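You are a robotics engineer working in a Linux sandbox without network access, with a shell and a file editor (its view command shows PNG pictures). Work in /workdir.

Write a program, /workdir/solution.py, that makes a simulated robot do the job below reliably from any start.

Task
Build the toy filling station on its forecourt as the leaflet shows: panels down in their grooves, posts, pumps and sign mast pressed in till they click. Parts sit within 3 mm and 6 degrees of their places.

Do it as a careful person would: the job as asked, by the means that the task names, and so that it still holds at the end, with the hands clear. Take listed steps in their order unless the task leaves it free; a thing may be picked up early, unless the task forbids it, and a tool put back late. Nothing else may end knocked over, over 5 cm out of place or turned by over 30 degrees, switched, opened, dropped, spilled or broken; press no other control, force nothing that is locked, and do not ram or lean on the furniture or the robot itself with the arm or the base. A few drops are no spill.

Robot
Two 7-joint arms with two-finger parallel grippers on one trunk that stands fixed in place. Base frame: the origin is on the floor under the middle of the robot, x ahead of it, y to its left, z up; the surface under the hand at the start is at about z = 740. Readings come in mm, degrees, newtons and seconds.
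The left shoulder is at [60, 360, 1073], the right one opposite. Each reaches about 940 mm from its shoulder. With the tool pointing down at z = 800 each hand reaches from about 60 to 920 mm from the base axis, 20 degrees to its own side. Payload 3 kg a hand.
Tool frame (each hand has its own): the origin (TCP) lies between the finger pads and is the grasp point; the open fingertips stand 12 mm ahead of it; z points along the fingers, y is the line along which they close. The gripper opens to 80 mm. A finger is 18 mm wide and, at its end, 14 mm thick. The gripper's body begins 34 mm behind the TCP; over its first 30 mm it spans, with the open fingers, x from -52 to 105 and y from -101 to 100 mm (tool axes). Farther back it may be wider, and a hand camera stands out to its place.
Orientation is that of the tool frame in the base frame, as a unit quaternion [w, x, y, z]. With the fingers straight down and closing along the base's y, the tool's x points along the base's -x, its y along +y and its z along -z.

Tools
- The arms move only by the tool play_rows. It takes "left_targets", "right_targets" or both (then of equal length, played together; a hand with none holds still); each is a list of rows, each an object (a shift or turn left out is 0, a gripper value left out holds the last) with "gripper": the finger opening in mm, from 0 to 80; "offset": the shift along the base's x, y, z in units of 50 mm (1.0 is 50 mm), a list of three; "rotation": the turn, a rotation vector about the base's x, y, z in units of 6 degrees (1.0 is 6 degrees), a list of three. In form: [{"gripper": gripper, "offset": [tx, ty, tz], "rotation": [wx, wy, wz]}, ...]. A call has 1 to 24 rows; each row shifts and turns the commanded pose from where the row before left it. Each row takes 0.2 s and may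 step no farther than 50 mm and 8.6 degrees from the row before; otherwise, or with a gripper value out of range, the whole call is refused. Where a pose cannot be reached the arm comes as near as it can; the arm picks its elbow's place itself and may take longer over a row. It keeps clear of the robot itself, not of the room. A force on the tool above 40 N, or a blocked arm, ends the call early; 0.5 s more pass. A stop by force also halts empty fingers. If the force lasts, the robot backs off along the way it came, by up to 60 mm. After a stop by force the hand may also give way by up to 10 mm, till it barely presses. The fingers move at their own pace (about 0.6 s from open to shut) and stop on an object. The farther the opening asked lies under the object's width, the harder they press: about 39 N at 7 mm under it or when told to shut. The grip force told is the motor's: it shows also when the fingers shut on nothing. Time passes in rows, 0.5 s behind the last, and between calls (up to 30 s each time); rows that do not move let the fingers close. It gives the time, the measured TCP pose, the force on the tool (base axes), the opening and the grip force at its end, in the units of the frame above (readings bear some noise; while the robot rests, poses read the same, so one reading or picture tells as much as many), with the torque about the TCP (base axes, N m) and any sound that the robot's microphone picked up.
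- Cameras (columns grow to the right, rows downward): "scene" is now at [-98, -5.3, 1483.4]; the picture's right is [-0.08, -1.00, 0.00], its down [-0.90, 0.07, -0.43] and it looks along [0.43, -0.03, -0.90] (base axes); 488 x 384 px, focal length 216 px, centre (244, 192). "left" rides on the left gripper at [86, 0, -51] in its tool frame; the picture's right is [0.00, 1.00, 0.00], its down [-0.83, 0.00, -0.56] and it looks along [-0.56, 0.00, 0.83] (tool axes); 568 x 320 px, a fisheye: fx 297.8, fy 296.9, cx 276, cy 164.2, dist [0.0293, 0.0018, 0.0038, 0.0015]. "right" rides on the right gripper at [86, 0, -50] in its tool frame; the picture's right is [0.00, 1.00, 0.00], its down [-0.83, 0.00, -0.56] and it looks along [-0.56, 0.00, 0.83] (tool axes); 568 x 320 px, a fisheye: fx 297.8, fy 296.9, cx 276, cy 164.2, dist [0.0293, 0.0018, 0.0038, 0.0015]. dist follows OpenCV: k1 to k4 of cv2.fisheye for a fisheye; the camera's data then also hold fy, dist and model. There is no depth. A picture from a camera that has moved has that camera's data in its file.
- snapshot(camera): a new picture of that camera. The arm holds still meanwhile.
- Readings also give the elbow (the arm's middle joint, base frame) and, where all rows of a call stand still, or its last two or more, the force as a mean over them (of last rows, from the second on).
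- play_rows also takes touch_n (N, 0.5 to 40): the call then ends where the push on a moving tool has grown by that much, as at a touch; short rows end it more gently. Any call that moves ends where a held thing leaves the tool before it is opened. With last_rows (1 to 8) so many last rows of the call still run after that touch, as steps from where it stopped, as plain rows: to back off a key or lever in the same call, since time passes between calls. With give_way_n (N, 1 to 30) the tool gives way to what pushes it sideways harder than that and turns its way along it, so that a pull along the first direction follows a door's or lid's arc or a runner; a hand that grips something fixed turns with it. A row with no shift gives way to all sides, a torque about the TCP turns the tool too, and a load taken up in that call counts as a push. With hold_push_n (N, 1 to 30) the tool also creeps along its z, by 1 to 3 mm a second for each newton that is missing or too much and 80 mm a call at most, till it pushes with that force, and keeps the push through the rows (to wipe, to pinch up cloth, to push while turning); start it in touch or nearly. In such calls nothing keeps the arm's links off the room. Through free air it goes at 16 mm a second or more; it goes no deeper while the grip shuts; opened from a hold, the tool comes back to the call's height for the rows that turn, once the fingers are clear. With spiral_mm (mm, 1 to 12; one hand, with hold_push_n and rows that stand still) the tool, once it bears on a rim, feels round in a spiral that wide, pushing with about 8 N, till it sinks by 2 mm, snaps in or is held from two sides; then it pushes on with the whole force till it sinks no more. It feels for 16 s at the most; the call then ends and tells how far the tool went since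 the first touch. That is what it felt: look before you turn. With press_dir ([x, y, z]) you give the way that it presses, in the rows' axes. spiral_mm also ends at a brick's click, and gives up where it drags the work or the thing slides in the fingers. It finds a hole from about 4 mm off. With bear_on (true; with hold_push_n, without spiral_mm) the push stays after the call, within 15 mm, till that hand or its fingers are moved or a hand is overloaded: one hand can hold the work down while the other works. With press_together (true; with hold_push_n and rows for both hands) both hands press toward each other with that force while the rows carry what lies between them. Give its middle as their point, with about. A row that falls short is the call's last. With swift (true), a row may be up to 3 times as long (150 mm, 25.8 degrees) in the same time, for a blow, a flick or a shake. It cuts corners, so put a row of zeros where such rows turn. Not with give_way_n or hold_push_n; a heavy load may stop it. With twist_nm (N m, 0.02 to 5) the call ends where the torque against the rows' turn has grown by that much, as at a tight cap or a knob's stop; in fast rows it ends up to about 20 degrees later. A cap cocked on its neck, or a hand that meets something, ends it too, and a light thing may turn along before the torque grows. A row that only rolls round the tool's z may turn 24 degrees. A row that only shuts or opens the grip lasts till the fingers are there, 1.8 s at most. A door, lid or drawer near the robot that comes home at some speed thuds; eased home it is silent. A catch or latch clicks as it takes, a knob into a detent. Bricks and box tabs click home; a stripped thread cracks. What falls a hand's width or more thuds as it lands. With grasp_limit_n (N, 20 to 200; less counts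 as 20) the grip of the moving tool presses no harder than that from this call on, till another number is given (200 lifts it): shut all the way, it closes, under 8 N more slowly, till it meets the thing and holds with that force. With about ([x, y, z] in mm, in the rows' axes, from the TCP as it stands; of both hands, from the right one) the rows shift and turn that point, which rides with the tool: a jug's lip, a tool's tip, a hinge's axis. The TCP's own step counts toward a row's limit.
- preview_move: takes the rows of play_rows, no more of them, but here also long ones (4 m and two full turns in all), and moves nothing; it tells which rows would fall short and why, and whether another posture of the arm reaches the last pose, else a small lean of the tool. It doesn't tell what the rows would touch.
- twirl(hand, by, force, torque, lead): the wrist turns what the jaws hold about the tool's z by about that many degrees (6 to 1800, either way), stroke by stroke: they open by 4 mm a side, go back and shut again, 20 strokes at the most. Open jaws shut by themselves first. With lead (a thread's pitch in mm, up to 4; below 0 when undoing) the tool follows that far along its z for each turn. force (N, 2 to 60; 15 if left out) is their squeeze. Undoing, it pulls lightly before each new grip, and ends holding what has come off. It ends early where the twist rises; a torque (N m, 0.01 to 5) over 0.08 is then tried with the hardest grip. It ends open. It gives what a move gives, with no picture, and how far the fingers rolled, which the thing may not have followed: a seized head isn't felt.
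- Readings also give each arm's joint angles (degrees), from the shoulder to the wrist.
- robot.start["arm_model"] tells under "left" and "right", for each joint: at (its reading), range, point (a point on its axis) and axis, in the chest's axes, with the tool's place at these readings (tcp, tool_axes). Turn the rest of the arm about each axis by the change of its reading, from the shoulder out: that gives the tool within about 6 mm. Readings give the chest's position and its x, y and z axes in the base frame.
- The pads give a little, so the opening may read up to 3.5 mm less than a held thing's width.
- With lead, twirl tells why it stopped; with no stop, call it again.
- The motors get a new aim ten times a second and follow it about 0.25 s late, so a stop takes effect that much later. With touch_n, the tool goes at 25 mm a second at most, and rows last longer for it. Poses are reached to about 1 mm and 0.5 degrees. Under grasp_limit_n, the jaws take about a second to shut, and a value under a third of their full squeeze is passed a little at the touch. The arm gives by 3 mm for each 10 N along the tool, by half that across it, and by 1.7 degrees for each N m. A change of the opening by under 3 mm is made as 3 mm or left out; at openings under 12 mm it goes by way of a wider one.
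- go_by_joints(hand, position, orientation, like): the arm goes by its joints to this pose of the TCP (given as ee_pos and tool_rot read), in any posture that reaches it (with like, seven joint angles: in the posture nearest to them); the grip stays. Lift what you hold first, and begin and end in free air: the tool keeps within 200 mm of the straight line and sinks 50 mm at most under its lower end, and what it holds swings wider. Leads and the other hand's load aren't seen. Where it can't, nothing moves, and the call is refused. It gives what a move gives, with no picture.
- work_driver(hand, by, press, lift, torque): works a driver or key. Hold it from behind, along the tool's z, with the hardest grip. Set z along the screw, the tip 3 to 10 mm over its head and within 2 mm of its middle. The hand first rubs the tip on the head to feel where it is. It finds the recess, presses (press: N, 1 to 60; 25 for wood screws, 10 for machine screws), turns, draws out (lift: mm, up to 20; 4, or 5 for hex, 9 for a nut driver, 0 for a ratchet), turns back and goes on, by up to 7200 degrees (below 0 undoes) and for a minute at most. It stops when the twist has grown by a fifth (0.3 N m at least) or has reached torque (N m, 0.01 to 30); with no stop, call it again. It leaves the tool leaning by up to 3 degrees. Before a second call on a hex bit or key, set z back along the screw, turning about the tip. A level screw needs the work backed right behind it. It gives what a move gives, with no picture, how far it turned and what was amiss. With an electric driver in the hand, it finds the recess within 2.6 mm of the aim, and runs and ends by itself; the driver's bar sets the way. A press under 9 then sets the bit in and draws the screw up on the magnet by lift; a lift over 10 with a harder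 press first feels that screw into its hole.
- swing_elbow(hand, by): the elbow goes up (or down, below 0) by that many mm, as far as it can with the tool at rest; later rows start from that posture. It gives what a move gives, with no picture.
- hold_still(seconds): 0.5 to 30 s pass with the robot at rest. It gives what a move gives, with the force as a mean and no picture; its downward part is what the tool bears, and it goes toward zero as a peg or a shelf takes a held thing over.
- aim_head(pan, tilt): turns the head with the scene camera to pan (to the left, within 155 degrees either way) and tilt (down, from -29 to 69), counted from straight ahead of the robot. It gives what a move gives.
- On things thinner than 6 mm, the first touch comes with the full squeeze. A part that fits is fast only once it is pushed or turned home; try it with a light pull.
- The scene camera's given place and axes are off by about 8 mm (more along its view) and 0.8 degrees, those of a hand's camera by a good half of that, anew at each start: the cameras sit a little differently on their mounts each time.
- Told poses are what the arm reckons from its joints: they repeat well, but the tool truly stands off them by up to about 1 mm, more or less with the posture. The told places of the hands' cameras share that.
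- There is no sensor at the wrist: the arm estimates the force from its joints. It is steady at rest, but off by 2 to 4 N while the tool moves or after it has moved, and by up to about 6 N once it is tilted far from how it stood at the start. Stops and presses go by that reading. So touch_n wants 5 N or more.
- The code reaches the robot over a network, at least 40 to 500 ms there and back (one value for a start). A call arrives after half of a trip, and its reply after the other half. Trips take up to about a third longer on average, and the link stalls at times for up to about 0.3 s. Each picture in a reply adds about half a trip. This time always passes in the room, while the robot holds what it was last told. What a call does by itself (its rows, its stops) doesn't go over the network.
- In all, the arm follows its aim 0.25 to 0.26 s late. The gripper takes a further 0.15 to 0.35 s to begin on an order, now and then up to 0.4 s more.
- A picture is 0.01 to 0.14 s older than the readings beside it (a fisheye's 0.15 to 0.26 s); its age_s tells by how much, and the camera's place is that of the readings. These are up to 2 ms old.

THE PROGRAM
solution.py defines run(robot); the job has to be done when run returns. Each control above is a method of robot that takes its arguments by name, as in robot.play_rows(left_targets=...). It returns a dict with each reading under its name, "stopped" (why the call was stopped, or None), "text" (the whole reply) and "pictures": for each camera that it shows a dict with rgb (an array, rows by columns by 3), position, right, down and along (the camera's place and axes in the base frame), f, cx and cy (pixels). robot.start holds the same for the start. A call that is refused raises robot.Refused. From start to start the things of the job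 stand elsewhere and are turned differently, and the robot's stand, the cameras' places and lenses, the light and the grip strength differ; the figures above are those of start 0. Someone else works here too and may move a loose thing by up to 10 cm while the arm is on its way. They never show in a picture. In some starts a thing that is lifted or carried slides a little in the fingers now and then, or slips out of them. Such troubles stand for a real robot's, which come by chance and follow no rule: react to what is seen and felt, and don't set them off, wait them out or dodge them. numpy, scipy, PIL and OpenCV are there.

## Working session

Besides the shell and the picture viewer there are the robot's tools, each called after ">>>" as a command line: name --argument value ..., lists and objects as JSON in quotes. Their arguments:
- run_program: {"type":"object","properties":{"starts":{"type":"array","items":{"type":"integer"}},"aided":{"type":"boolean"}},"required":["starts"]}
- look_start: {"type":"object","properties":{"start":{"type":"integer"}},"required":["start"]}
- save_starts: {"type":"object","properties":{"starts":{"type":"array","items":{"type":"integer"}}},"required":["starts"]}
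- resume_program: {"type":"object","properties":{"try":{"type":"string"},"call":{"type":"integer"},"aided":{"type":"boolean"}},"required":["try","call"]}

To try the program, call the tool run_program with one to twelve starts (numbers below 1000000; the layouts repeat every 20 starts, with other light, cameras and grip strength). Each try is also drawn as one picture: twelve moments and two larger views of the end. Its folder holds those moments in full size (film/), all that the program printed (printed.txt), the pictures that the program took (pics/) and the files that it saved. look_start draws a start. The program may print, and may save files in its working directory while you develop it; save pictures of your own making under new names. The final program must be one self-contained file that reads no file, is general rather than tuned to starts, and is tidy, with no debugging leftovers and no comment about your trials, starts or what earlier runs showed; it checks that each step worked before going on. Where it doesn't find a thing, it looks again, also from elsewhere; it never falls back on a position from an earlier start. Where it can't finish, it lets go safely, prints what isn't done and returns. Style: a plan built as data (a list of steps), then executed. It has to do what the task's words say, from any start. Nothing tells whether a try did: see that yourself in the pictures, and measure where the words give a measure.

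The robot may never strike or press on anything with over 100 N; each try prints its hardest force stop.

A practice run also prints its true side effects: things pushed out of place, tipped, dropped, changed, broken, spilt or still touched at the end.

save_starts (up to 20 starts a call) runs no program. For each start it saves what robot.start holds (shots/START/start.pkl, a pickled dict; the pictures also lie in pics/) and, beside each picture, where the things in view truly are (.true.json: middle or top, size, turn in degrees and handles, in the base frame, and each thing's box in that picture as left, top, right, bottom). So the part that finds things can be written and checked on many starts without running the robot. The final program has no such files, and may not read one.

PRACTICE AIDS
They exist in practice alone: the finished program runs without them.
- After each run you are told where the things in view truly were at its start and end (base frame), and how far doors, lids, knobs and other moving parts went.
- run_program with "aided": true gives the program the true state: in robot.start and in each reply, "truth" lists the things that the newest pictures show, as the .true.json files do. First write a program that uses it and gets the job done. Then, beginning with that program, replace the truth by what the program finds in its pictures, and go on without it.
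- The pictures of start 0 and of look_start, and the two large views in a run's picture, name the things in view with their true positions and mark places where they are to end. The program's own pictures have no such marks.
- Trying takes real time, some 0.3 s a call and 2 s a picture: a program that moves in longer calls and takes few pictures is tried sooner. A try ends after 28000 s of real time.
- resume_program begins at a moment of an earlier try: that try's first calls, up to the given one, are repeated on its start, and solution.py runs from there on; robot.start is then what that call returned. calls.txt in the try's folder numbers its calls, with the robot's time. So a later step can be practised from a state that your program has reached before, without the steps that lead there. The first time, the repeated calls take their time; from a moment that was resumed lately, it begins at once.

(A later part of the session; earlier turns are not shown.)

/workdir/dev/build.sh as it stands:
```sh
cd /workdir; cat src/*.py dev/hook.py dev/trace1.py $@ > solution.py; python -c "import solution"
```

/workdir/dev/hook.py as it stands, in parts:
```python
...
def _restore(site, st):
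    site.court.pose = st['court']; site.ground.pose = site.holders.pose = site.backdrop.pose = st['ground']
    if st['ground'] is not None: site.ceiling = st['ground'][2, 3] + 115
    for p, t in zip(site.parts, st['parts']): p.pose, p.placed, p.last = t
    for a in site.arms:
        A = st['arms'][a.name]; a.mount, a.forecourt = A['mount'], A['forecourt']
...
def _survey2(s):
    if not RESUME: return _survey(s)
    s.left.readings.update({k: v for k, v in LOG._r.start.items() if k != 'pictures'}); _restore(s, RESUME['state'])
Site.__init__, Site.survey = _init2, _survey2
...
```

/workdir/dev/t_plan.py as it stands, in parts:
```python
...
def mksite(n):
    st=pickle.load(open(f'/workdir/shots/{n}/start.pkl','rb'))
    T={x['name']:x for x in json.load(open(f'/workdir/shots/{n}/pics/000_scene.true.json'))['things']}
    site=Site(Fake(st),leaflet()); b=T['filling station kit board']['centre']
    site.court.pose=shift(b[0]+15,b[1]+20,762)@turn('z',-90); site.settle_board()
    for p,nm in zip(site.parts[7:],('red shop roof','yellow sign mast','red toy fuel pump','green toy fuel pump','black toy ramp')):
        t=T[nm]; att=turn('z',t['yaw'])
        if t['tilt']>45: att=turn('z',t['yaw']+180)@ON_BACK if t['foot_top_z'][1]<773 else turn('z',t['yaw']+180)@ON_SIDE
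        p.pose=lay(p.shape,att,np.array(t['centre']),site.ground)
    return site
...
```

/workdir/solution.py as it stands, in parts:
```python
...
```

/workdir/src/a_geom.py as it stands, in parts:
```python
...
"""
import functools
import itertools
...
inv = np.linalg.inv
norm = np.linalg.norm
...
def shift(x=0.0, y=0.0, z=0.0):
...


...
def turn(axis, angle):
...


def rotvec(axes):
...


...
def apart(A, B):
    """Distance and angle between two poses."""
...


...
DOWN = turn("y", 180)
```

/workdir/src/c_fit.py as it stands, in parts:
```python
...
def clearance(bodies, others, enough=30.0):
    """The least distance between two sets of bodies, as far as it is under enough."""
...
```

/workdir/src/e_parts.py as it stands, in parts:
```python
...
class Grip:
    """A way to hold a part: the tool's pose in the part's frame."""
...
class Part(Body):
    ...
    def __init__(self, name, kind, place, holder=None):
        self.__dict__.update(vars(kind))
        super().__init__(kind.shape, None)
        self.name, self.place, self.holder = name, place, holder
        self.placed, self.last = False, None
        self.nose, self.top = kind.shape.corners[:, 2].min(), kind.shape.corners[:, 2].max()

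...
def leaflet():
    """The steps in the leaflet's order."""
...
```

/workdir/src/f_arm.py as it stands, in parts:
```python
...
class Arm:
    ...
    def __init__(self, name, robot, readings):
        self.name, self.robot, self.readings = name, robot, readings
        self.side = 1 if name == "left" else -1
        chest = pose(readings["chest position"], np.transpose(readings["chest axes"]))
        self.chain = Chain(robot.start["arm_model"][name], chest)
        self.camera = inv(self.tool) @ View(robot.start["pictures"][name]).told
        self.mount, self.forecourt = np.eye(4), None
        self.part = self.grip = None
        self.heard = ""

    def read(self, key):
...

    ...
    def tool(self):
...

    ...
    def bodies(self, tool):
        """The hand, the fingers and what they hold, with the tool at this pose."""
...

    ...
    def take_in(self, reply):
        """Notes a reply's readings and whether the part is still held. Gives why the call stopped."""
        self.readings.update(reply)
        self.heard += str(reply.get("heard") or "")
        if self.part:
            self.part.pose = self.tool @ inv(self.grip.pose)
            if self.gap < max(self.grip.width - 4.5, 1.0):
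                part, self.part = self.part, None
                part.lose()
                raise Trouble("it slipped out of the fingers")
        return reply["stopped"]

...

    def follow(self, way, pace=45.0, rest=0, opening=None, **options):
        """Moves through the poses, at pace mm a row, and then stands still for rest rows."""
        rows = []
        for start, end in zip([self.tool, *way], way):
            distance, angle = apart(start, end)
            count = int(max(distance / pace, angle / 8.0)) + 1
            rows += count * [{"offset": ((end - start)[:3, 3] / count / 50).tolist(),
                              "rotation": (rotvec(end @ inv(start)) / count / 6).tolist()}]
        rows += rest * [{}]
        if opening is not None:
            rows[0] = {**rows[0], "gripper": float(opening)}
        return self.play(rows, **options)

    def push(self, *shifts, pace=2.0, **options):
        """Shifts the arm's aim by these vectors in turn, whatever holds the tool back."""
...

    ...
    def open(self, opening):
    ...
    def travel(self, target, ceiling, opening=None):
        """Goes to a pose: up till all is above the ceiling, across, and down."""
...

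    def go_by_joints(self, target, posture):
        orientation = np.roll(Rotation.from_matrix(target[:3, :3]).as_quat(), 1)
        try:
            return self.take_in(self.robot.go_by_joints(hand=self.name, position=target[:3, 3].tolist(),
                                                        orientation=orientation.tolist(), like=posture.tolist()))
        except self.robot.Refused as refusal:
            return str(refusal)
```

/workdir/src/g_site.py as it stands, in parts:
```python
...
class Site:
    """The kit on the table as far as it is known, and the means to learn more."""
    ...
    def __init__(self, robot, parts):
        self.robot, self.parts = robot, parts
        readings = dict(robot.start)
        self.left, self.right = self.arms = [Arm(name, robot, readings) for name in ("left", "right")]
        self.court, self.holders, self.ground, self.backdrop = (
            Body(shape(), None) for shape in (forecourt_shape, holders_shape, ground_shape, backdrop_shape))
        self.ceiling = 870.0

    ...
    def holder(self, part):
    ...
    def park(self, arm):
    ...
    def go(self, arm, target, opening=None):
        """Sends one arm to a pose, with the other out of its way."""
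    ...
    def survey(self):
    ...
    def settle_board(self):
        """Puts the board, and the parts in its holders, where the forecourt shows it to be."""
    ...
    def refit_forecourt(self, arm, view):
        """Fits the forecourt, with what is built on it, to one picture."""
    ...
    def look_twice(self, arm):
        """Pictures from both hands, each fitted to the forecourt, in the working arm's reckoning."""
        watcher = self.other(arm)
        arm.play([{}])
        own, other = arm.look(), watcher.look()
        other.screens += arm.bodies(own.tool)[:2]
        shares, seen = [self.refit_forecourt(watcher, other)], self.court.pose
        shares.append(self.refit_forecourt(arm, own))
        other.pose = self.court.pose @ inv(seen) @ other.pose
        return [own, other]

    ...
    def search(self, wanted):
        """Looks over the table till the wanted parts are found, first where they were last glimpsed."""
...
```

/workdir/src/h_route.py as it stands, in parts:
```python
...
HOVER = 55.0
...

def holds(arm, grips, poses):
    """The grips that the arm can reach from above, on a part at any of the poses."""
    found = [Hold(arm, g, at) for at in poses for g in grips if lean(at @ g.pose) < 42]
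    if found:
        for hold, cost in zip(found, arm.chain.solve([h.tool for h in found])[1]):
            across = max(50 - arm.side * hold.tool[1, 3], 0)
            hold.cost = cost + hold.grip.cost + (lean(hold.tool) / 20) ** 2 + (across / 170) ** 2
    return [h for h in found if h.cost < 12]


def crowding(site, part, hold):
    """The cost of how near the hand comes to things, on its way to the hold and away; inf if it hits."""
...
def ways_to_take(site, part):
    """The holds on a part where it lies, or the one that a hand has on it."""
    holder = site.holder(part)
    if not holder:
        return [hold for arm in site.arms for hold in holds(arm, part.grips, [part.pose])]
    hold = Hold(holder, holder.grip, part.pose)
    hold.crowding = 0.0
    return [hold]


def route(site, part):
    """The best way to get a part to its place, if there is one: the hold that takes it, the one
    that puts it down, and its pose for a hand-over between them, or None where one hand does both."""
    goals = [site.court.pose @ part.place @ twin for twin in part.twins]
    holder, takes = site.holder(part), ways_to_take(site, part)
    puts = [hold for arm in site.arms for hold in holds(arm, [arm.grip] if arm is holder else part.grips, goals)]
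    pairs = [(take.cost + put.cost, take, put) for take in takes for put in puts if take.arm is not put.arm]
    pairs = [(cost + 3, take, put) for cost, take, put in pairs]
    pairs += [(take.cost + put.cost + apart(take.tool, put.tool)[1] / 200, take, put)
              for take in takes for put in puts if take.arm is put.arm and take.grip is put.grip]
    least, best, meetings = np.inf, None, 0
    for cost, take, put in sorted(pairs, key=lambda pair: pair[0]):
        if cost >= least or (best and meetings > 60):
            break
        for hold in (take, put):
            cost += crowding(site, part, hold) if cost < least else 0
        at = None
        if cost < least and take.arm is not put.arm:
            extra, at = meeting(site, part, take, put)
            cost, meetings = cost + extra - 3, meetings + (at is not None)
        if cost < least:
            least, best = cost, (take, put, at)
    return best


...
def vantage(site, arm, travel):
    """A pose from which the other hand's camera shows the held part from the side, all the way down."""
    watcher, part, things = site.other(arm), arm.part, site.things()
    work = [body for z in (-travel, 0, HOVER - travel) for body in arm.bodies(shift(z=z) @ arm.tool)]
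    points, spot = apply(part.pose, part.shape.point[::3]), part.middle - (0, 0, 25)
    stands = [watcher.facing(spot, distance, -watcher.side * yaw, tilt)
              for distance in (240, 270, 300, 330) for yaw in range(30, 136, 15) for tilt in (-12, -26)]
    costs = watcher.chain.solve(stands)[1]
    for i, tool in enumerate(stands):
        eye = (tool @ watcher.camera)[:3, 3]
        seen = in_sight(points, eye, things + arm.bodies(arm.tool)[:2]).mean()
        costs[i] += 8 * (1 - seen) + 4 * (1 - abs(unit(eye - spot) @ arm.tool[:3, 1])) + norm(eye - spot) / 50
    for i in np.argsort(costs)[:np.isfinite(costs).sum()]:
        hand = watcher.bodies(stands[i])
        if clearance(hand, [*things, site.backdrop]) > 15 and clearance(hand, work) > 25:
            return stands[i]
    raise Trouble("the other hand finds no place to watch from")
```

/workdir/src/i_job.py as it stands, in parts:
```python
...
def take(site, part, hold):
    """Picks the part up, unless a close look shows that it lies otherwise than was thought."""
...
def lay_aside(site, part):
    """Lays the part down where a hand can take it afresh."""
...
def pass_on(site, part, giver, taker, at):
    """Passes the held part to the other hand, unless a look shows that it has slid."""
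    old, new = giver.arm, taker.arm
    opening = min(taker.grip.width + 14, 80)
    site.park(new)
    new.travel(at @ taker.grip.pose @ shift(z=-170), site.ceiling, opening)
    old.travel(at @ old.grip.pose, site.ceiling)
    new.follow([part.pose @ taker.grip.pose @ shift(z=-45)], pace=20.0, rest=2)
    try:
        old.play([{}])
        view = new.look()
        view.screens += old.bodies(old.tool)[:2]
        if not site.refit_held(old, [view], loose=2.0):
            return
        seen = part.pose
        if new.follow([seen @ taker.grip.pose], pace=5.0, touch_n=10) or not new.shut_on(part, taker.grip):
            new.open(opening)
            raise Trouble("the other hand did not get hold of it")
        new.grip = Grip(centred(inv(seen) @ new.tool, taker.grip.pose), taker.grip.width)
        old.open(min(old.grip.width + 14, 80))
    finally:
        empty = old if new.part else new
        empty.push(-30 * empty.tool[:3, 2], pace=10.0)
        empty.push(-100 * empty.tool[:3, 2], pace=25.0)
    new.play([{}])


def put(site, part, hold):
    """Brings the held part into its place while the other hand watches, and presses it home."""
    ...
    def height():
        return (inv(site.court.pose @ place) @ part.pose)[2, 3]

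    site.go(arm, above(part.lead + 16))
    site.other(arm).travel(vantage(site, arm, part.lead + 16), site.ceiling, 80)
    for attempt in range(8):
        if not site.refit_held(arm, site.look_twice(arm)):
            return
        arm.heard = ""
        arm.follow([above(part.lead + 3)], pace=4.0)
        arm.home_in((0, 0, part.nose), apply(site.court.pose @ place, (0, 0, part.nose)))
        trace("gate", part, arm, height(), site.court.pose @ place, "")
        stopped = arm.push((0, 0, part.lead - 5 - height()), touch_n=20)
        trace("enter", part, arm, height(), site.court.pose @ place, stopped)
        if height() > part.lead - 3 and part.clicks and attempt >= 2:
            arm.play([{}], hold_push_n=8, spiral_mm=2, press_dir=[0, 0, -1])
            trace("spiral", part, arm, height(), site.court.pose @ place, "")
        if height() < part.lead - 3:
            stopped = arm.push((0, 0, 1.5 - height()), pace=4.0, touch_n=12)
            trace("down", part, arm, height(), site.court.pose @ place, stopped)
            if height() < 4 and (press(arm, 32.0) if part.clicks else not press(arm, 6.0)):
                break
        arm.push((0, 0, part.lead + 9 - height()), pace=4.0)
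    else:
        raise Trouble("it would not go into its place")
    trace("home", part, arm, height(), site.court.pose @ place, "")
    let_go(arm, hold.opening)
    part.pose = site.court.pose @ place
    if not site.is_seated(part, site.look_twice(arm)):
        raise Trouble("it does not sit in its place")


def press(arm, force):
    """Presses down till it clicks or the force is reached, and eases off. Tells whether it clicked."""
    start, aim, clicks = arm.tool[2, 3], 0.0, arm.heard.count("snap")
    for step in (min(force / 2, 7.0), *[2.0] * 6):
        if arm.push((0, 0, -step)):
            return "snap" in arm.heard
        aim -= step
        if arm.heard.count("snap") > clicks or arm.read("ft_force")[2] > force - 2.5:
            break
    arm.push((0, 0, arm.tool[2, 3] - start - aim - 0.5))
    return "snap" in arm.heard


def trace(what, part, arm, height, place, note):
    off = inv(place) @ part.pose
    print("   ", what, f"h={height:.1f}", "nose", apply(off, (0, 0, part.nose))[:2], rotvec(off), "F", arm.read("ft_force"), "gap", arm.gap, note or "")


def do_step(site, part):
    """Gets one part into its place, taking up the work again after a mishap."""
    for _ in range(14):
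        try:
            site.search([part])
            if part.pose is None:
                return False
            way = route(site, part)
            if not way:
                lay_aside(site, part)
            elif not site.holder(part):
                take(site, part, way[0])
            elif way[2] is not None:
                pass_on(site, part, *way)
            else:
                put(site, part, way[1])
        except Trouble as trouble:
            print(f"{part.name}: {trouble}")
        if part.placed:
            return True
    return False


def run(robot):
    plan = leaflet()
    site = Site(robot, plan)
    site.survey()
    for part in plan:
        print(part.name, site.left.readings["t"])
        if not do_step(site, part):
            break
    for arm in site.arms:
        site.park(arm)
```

```bash
cd /workdir && python - <<'E'
def sub(f,a,b):
    s=open(f).read(); assert s.count(a)==1,(f,a,s.count(a)); open(f,'w').write(s.replace(a,b))
# sounds are shared, previews
sub('src/f_arm.py','''        self.part = self.grip = None
        self.heard = ""
''','''        self.part = self.grip = None
''')
sub('src/f_arm.py','''        self.heard += str(reply.get("heard") or "")
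''','''        heard = str(reply.get("heard"))
        self.readings["clicks"] += heard.count("snap") - heard.count("pop")
''')
sub('src/f_arm.py','''    def follow(self, way, pace=45.0, rest=0, opening=None, **options):
        """Moves through the poses, at pace mm a row, and then stands still for rest rows."""
        rows = []
        for start, end in zip([self.tool, *way], way):
            distance, angle = apart(start, end)
            count = int(max(distance / pace, angle / 8.0)) + 1
            rows += count * [{"offset": ((end - start)[:3, 3] / count / 50).tolist(),
                              "rotation": (rotvec(end @ inv(start)) / count / 6).tolist()}]
        rows += rest * [{}]
''','''    def rows(self, way, pace, turning):
        rows = []
        for start, end in zip([self.tool, *way], way):
            distance, angle = apart(start, end)
            count = int(max(distance / pace, angle / turning)) + 1
            rows += count * [{"offset": ((end - start)[:3, 3] / count / 50).tolist(),
                              "rotation": (rotvec(end @ inv(start)) / count / 6).tolist()}]
        return rows

    def would_reach(self, way):
        reply = self.robot.preview_move(**{f"{self.name}_targets": self.rows(way, np.inf, np.inf)})
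        return "fall short" not in reply["text"]

    def follow(self, way, pace=45.0, rest=0, opening=None, **options):
        """Moves through the poses, at pace mm a row, and then stands still for rest rows."""
        rows = self.rows(way, pace, 8.0) + rest * [{}]
''')
sub('src/f_arm.py','''    def go_by_joints''','''    def press(self, force):
        """Presses down till it clicks or the force is reached, and eases off. Tells whether it clicked."""
        start, aim, clicks = self.tool[2, 3], 0.0, self.readings["clicks"]
        for step in (min(force / 2, 7.0), *[2.0] * 6):
            aim -= step
            if self.push((0, 0, -step)):
                break
            if self.readings["clicks"] > clicks or self.read("ft_force")[2] > force - 2.5:
                break
        if not self.readings["stopped"]:
            self.push((0, 0, self.tool[2, 3] - start - aim - 0.5))
        return self.readings["clicks"] > clicks

    def go_by_joints''')
sub('src/g_site.py','''        readings = dict(robot.start)
''','''        self.readings = readings = dict(robot.start, clicks=0)
''')
sub('src/g_site.py','''        shares, seen = [self.refit_forecourt(watcher, other)], self.court.pose
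        shares.append(self.refit_forecourt(arm, own))
''','''        self.refit_forecourt(watcher, other)
        seen = self.court.pose
        self.refit_forecourt(arm, own)
''')
sub('src/e_parts.py','''        self.placed, self.last = False, None
''','''        self.placed, self.last, self.failed = False, None, []
''')
sub('src/h_route.py','''def holds(arm, grips, poses):''','''def holds(arm, grips, poses, failed=()):''')
sub('src/h_route.py','''(across / 170) ** 2
''','''(across / 170) ** 2
            hold.cost += sum(old.arm is arm and all(np.less(apart(old.tool, hold.tool), (15, 25))) for old in failed)
''')
sub('src/h_route.py','holds(arm, part.grips, [part.pose])]','holds(arm, part.grips, [part.pose], part.failed)]')
sub('src/h_route.py','''    puts = [hold for arm in site.arms for hold in holds(arm, [arm.grip] if arm is holder else part.grips, goals)]
''','''    puts = [hold for arm in site.arms
            for hold in holds(arm, [arm.grip] if arm is holder else part.grips, goals, part.failed)]
''')
sub('src/h_route.py','''        hand = watcher.bodies(stands[i])
        if clearance(hand, [*things, site.backdrop]) > 15 and clearance(hand, work) > 25:
            return stands[i]
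''','''        hand, nearer = watcher.bodies(stands[i]), stands[i] @ shift(z=8)
        if clearance(hand, [*things, site.backdrop]) > 15 and clearance(hand, work, 40.0) > 35 \\
                and watcher.would_reach([nearer, shift(z=travel) @ nearer, shift(z=travel - HOVER) @ nearer]):
            return stands[i]
''')
s=open('src/i_job.py').read()
s=s.replace('''    site.park(new)
    new.travel(at @ taker.grip.pose @ shift(z=-170), site.ceiling, opening)
    old.travel(at @ old.grip.pose, site.ceiling)
''','''    site.go(old, at @ old.grip.pose)
    new.travel(at @ taker.grip.pose @ shift(z=-170), site.ceiling, opening)
''').replace('''        arm.heard = ""
''','''        clicks = site.readings["clicks"]
''').replace('''            if height() < 4 and (press(arm, 32.0) if part.clicks else not press(arm, 6.0)):
                break
''','''            if height() < 4 and site.readings["clicks"] == clicks:
                arm.press(32.0 if part.clicks else 6.0)
            if height() < 4 and (site.readings["clicks"] > clicks or not part.clicks):
                break
''')
a=s.index('def press(arm'); b=s.index('def trace')
s=s[:a]+'''def secure(site, near):
    """Presses posts, mast and pumps home again with the fingertips, if one was heard to pop out."""
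    standing = [part for part in site.parts if part.placed and part.clicks]
    for part in sorted(standing, key=lambda part: norm(part.middle - near)):
        if site.readings["clicks"] >= len(standing):
            break
        tips = [Grip(shift(z=part.top + 14) @ turn("z", yaw) @ DOWN, 0.0) for yaw in range(0, 360, 30)]
        ways = [hold for arm in site.arms for hold in holds(arm, tips, [part.pose])
                if crowding(site, part, hold) < np.inf]
        if ways:
            hold = min(ways, key=lambda hold: hold.cost + hold.crowding)
            site.go(hold.arm, shift(z=10) @ hold.tool, 0)
            hold.arm.push((0, 0, -11))
            hold.arm.press(28.0)
            hold.arm.push((0, 0, 40), pace=15.0)
    if site.readings["clicks"] < len(standing):
        print("a part was heard to pop out, and did not click again when pressed")
    site.readings["clicks"] = len(standing)


'''+s[b:]
a=s.index('def do_step')
s=s[:a]+'''def do_step(site, part):
    """Gets one part into its place, taking up the work again after a mishap."""
    setbacks = 0
    for _ in range(24):
        way = None
        try:
            if part.placed:
                secure(site, part.middle)
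                return True
            site.search([part])
            if part.pose is None or len(part.failed) > 16:
                break
            way = route(site, part) if setbacks < 2 or not site.holder(part) else None
            if not way:
                lay_aside(site, part)
            elif not site.holder(part):
                take(site, part, way[0])
            elif way[2] is not None:
                pass_on(site, part, *way)
            else:
                put(site, part, way[1])
            setbacks = 0
        except Trouble as trouble:
            print(f"{part.name}: {trouble}")
            setbacks += 1
            part.failed += way[:2] if way else []
    return False


def clear_away(site):
    """Lays down what a hand still holds and takes both hands clear."""
    for arm in site.arms:
        with contextlib.suppress(Trouble):
            if arm.part:
                lay_aside(site, arm.part)
    for arm in site.arms:
        with contextlib.suppress(Trouble):
            site.park(arm)


def run(robot):
    plan = leaflet()
    site = Site(robot, plan)
    try:
        site.survey()
        for part in plan:
            print(part.name, site.left.readings["t"])
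            if not do_step(site, part):
                break
    except Trouble as trouble:
        print(trouble)
    clear_away(site)
    undone = [part.name for part in plan if not part.placed]
    print("Not done: " + ", ".join(undone) if undone else "The filling station is built.")
'''
open('src/i_job.py','w').write(s)
sub('src/a_geom.py','import functools','import contextlib\nimport functools')
sub('dev/hook.py',"s.left.readings.update({k: v for k, v in LOG._r.start.items() if k != 'pictures'}); _restore(s, RESUME['state'])","s.left.readings.update({k: v for k, v in LOG._r.start.items() if k != 'pictures'}); _restore(s, RESUME['state']); s.readings['clicks'] = sum(p.placed and p.clicks for p in s.parts)")
sub('dev/t_plan.py',"site.settle_board()\n","site.settle_board(); site.robot.preview_move=lambda **k:{'text':''}\n")
E
sh dev/build.sh; python dev/t_plan.py 8 11 12 | cut -c1-190
```

```text
start 11 [605. -10.]
 sign m 12s r w39.8 at[  0. -10.  70.] lean10 yaw40 c0.7+0.0 -> l w14.2 at[ 0.  0. 85.] lean0 yaw-90 c1.1+0.0 meet 5.0 | yaw45 lean26 d288 ax0.6 c0.2
 red pu  8s r w27.9 at[ 0. -8.  9.] lean10 yaw32 c1.7+0.0 -> l w19.8 at[ 1.  0. 52.] lean10 yaw90 c2.6+1.2 meet 3.6 | yaw45 lean26 d288 ax0.6 c0.3
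 green   9s l w27.9 at[ 0. -4. 10.] lean0 yaw13 c1.1+0.0 -> r w27.9 at[ 0.  1. 52.] lean10 yaw0 c1.2+0.8 meet 3.6 | yaw-120 lean26 d288 ax0.8 c0.3
 ramp    1s r w63.6 at[27.  0. 14.] lean0 yaw-49 c0.2+0.0 -> r w63.6 at[27.  0. 14.] lean0 yaw90 c0.1+0.1  | yaw-45 lean26 d288 ax0.6 c0.2
start 12 [605.  40.]
 sign m 25s r w39.8 at[  0. -10.  70.] lean10 yaw-24 c0.8+0.6 -> l w14.2 at[ 0.  0. 85.] lean0 yaw-90 c0.6+0.0 meet 5.0 | yaw45 lean26 d288 ax0.6 c0.2
 red pu 11s r w27.9 at[ 0. -8. 41.] lean20 yaw-124 c2.1+0.0 -> l w19.8 at[-0.  0. 48.] lean0 yaw90 c2.4+0.8 meet 5.1 | yaw45 lean26 d288 ax0.6 c0.2
 green   8s r w27.9 at[ 0. -4. 10.] lean0 yaw20 c0.6+0.0 -> l w27.9 at[ 0.  1. 52.] lean10 yaw0 c1.6+0.8 meet 3.6 | yaw135 lean26 d288 ax0.6 c0.4
 ramp    1s r w63.6 at[27.  0. 14.] lean0 yaw60 c0.2+0.0 -> r w63.6 at[27.  0. 14.] lean0 yaw90 c0.1+0.1  | yaw-45 lean26 d288 ax0.6 c0.2
```

```bash
cd /workdir && ls -la . src dev runs && wc -l src/*.py && cat dev/build.sh dev/hook.py dev/trace1.py
```

```text
.:
total 112
drwxr-xr-x  8 agent agent  4096 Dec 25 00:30 .
drwxr-xr-x 22 root  root   4096 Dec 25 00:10 ..
drwxr-xr-x  2 agent agent  4096 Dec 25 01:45 dev
-rw-r--r--  1 agent agent   852 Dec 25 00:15 lay.py
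drwxr-xr-x  2 agent agent  4096 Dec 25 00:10 pics
drwxr-xr-x 16 agent agent  4096 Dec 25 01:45 runs
drwxr-xr-x 22 agent agent  4096 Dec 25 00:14 shots
-rw-r--r--  1 agent agent 74819 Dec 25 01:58 solution.py
drwxr-xr-x  2 agent agent  4096 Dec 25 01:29 src
drwxr-xr-x  3 agent agent  4096 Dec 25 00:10 start0

dev:
total 64
drwxr-xr-x 2 agent agent 4096 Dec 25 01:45 .
drwxr-xr-x 8 agent agent 4096 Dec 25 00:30 ..
-rw-r--r-- 1 agent agent 2799 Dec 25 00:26 base0.py
-rw-r--r-- 1 agent agent   98 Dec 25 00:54 build.sh
-rw-r--r-- 1 agent agent 1928 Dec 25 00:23 cam0.py
-rw-r--r-- 1 agent agent 2932 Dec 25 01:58 hook.py
-rw-r--r-- 1 agent agent 7099 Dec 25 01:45 lib.py
-rw-r--r-- 1 agent agent  499 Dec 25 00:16 mont.py
-rw-r--r-- 1 agent agent  506 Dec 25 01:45 replay.py
-rw-r--r-- 1 agent agent  607 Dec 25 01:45 resume.py
-rw-r--r-- 1 agent agent  194 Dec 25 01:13 show.sh
-rw-r--r-- 1 agent agent 2416 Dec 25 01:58 t_plan.py
-rw-r--r-- 1 agent agent  384 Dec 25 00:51 t_survey.py
-rw-r--r-- 1 agent agent 2110 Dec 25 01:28 trace1.py
-rw-r--r-- 1 agent agent 1253 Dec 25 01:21 x1.py

runs:
total 64
drwxr-xr-x 16 agent agent 4096 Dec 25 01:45 .
drwxr-xr-x  8 agent agent 4096 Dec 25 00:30 ..
drwxr-xr-x  3 agent agent 4096 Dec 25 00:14 002_start1
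drwxr-xr-x  4 agent agent 4096 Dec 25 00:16 003_start0
drwxr-xr-x  4 agent agent 4096 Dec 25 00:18 004_start0
drwxr-xr-x  4 agent agent 4096 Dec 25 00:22 005_start0
drwxr-xr-x  4 agent agent 4096 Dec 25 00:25 006_start0
drwxr-xr-x  4 agent agent 4096 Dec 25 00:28 007_start0
drwxr-xr-x  4 agent agent 4096 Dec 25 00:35 008_start0
drwxr-xr-x  4 agent agent 4096 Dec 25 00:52 009_start1
drwxr-xr-x  4 agent agent 4096 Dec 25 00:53 009_start6
drwxr-xr-x  4 agent agent 4096 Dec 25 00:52 009_start7
drwxr-xr-x  4 agent agent 4096 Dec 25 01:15 010_start4
drwxr-xr-x  4 agent agent 4096 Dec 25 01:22 011_start4
drwxr-xr-x  4 agent agent 4096 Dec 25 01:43 012_start4
drwxr-xr-x  3 agent agent 4096 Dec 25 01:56 013_start4

src:
total 96
drwxr-xr-x 2 agent agent  4096 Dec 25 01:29 .
drwxr-xr-x 8 agent agent  4096 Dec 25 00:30 ..
-rw-r--r-- 1 agent agent  1731 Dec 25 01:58 a_geom.py
-rw-r--r-- 1 agent agent  9438 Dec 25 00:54 b_shapes.py
-rw-r--r-- 1 agent agent 11746 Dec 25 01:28 c_fit.py
-rw-r--r-- 1 agent agent  4836 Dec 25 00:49 d_find.py
-rw-r--r-- 1 agent agent  4600 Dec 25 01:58 e_parts.py
-rw-r--r-- 1 agent agent 10895 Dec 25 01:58 f_arm.py
-rw-r--r-- 1 agent agent  9694 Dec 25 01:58 g_site.py
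-rw-r--r-- 1 agent agent  8840 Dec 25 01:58 h_route.py
-rw-r--r-- 1 agent agent  7997 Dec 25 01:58 i_job.py
   73 src/a_geom.py
  210 src/b_shapes.py
  245 src/c_fit.py
   82 src/d_find.py
  101 src/e_parts.py
  223 src/f_arm.py
  189 src/g_site.py
  162 src/h_route.py
  193 src/i_job.py
 1478 total
cd /workdir; cat src/*.py dev/hook.py dev/trace1.py $@ > solution.py; python -c "import solution"


# ======== development hooks
import pickle as _pk, time as _time
np.set_printoptions(suppress=True, precision=2, linewidth=170)
SITES = []; RESUME = None
def _state():
    if not SITES: return None
    s = SITES[-1]
    return dict(court=s.court.pose, ground=s.ground.pose, parts=[(p.pose, p.placed, p.last) for p in s.parts],
        arms={a.name: dict(mount=a.mount, camera=a.camera, forecourt=a.forecourt, part=a.part and s.parts.index(a.part),
                           grip=a.grip and (a.grip.pose, a.grip.width)) for a in s.arms})
def _restore(site, st):
    site.court.pose = st['court']; site.ground.pose = site.holders.pose = site.backdrop.pose = st['ground']
    if st['ground'] is not None: site.ceiling = st['ground'][2, 3] + 115
    for p, t in zip(site.parts, st['parts']): p.pose, p.placed, p.last = t
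    for a in site.arms:
        A = st['arms'][a.name]; a.mount, a.forecourt = A['mount'], A['forecourt']
        a.part = None if A['part'] is None else site.parts[A['part']]; a.grip = A['grip'] and Grip(*A['grip'])
class _Log:
    def __init__(s, robot):
        s._r = robot; s.start = robot.start; s.Refused = robot.Refused; s.n = 0
        s.f = open('log.pkl', 'wb')
        if RESUME:
            s.start = RESUME['start']
        s._put('start', {}, s.start, None)
    def _put(s, name, kw, o, st):
        o = dict(o)
        if o.get('pictures'):
            o['pictures'] = {c: {**p, 'rgb': cv2.imencode('.png', p['rgb'])[1]} for c, p in o['pictures'].items()}
        _pk.dump((name, kw, o, st), s.f); s.f.flush()
    def __getattr__(s, name):
        def call(**kw):
            st = _state(); s.n += 1
            try: o = getattr(s._r, name)(**kw)
            except s.Refused as e:
                s._put(name, kw, {'refused': str(e)}, st); print(f'   [{s.n}] {name} REFUSED {e}'); raise
            s._put(name, kw, o, st)
            if o.get('truth'): s.truth = o['truth']
            if o.get('stopped') or o.get('heard'): print(f'   [{s.n}] {name} stopped={o.get("stopped")} heard={o.get("heard")}')
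            if name == 'play_rows':
                for l in o['text'].split('\n'):
                    if 'out of reach' in l: print(f'   [{s.n}]', l[l.index('(row'):][:110])
            return o
        return call
def p6(T): return np.round(np.r_[T[:3, 3], rotvec(T)], 2)
_init, _survey = Site.__init__, Site.survey
def _init2(s, *a): _init(s, *a); SITES.append(s)
def _survey2(s):
    if not RESUME: return _survey(s)
    s.left.readings.update({k: v for k, v in LOG._r.start.items() if k != 'pictures'}); _restore(s, RESUME['state']); s.readings['clicks'] = sum(p.placed and p.clicks for p in s.parts)
Site.__init__, Site.survey = _init2, _survey2
_run = run
def run(robot):
    global LOG
    LOG = _Log(robot)
    t = _time.process_time(); w = _time.time()
    try: _run(LOG)
    finally: print('calls', LOG.n, 'cpu', round(_time.process_time() - t), 'wall', round(_time.time() - w))
def _trace(cls, name, show):
    f = getattr(cls, name)
    def g(*a, **k):
        r = f(*a, **k)
        text = show(r, *a, **k)
        if text: print(f'   [{LOG.n}] {name}', text)
        return r
    setattr(cls, name, g)
_trace(Site, 'refit_lying', lambda r, s, p, v, st: f'{p.name} {r:.2f} n={len(st)} {p.middle} d={norm(p.middle-v.pose[:3,3]):.0f}' if r<0.55 or len(st)>1 else '')
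_trace(Site, 'refit_forecourt', lambda r, s, a, v: f'{a.name} {r:.2f} {p6(inv(a.forecourt)@s.court.pose)}' if r < 0.7 or apart(a.forecourt, s.court.pose)[0] > 1.5 else '')
_trace(Site, 'calibrate', lambda r, s, a: f'{a.name} {p6(a.mount)} {p6(a.forecourt)}')
_trace(Arm, 'go_by_joints', lambda r, a, t, q: f'{a.name} {r} {t[:3,3]} {np.round(a.read("joint angles"))}')
_rh = Site.refit_held
def _refit_held(s, arm, views, **k):
    g = arm.grip.pose
    try: return _rh(s, arm, views, **k)
    finally:
        sh = [fit([v], [arm.part], [Freedom([arm.part], np.zeros(6))], (2,), s.things())[0] for v in views]
        print(f'   [{LOG.n}] held', ' '.join(f'{a:.2f}/{b}' for a, b in sh), f'moved {p6(inv(arm.grip.pose) @ g)} gap {arm.gap}')
Site.refit_held = _refit_held
def _hs(h): return f'{h.arm.name[0]} w{h.grip.width} at{np.round(h.grip.pose[:3,3])} lean{lean(h.tool):.0f} yaw{heading(h.tool@DOWN):.0f} c{h.cost:.1f}+{h.crowding:.1f}'
_rt = route
def route(site, part):
    t = _time.process_time(); r = _rt(site, part)
    if not r: print(f'   [{LOG.n}] NO ROUTE')
    elif not site.holder(part) or r[2] is not None or r[1].cost > 2: print(f'   [{LOG.n}] route {_time.process_time()-t:.1f}s', _hs(r[0]) if not site.holder(part) else '', '->', _hs(r[1]), '' if r[2] is None else f'meet {np.round(apply(r[2], part.shape.middle))}')
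    return r
_vt = vantage
def vantage(site, arm, travel):
    r = _vt(site, arm, travel); print(f'   [{LOG.n}] vantage yaw{heading(r@DOWN):.0f} lean{lean(r):.0f} d{norm((r@site.other(arm).camera)[:3,3]-arm.part.middle):.0f}'); return r
_dt = detour
def detour(site, part):
    r = _dt(site, part); print(f'   [{LOG.n}] detour', _hs(r[0]), '->', _hs(r[1]), r[1].tool[:3, 3]); return r
```

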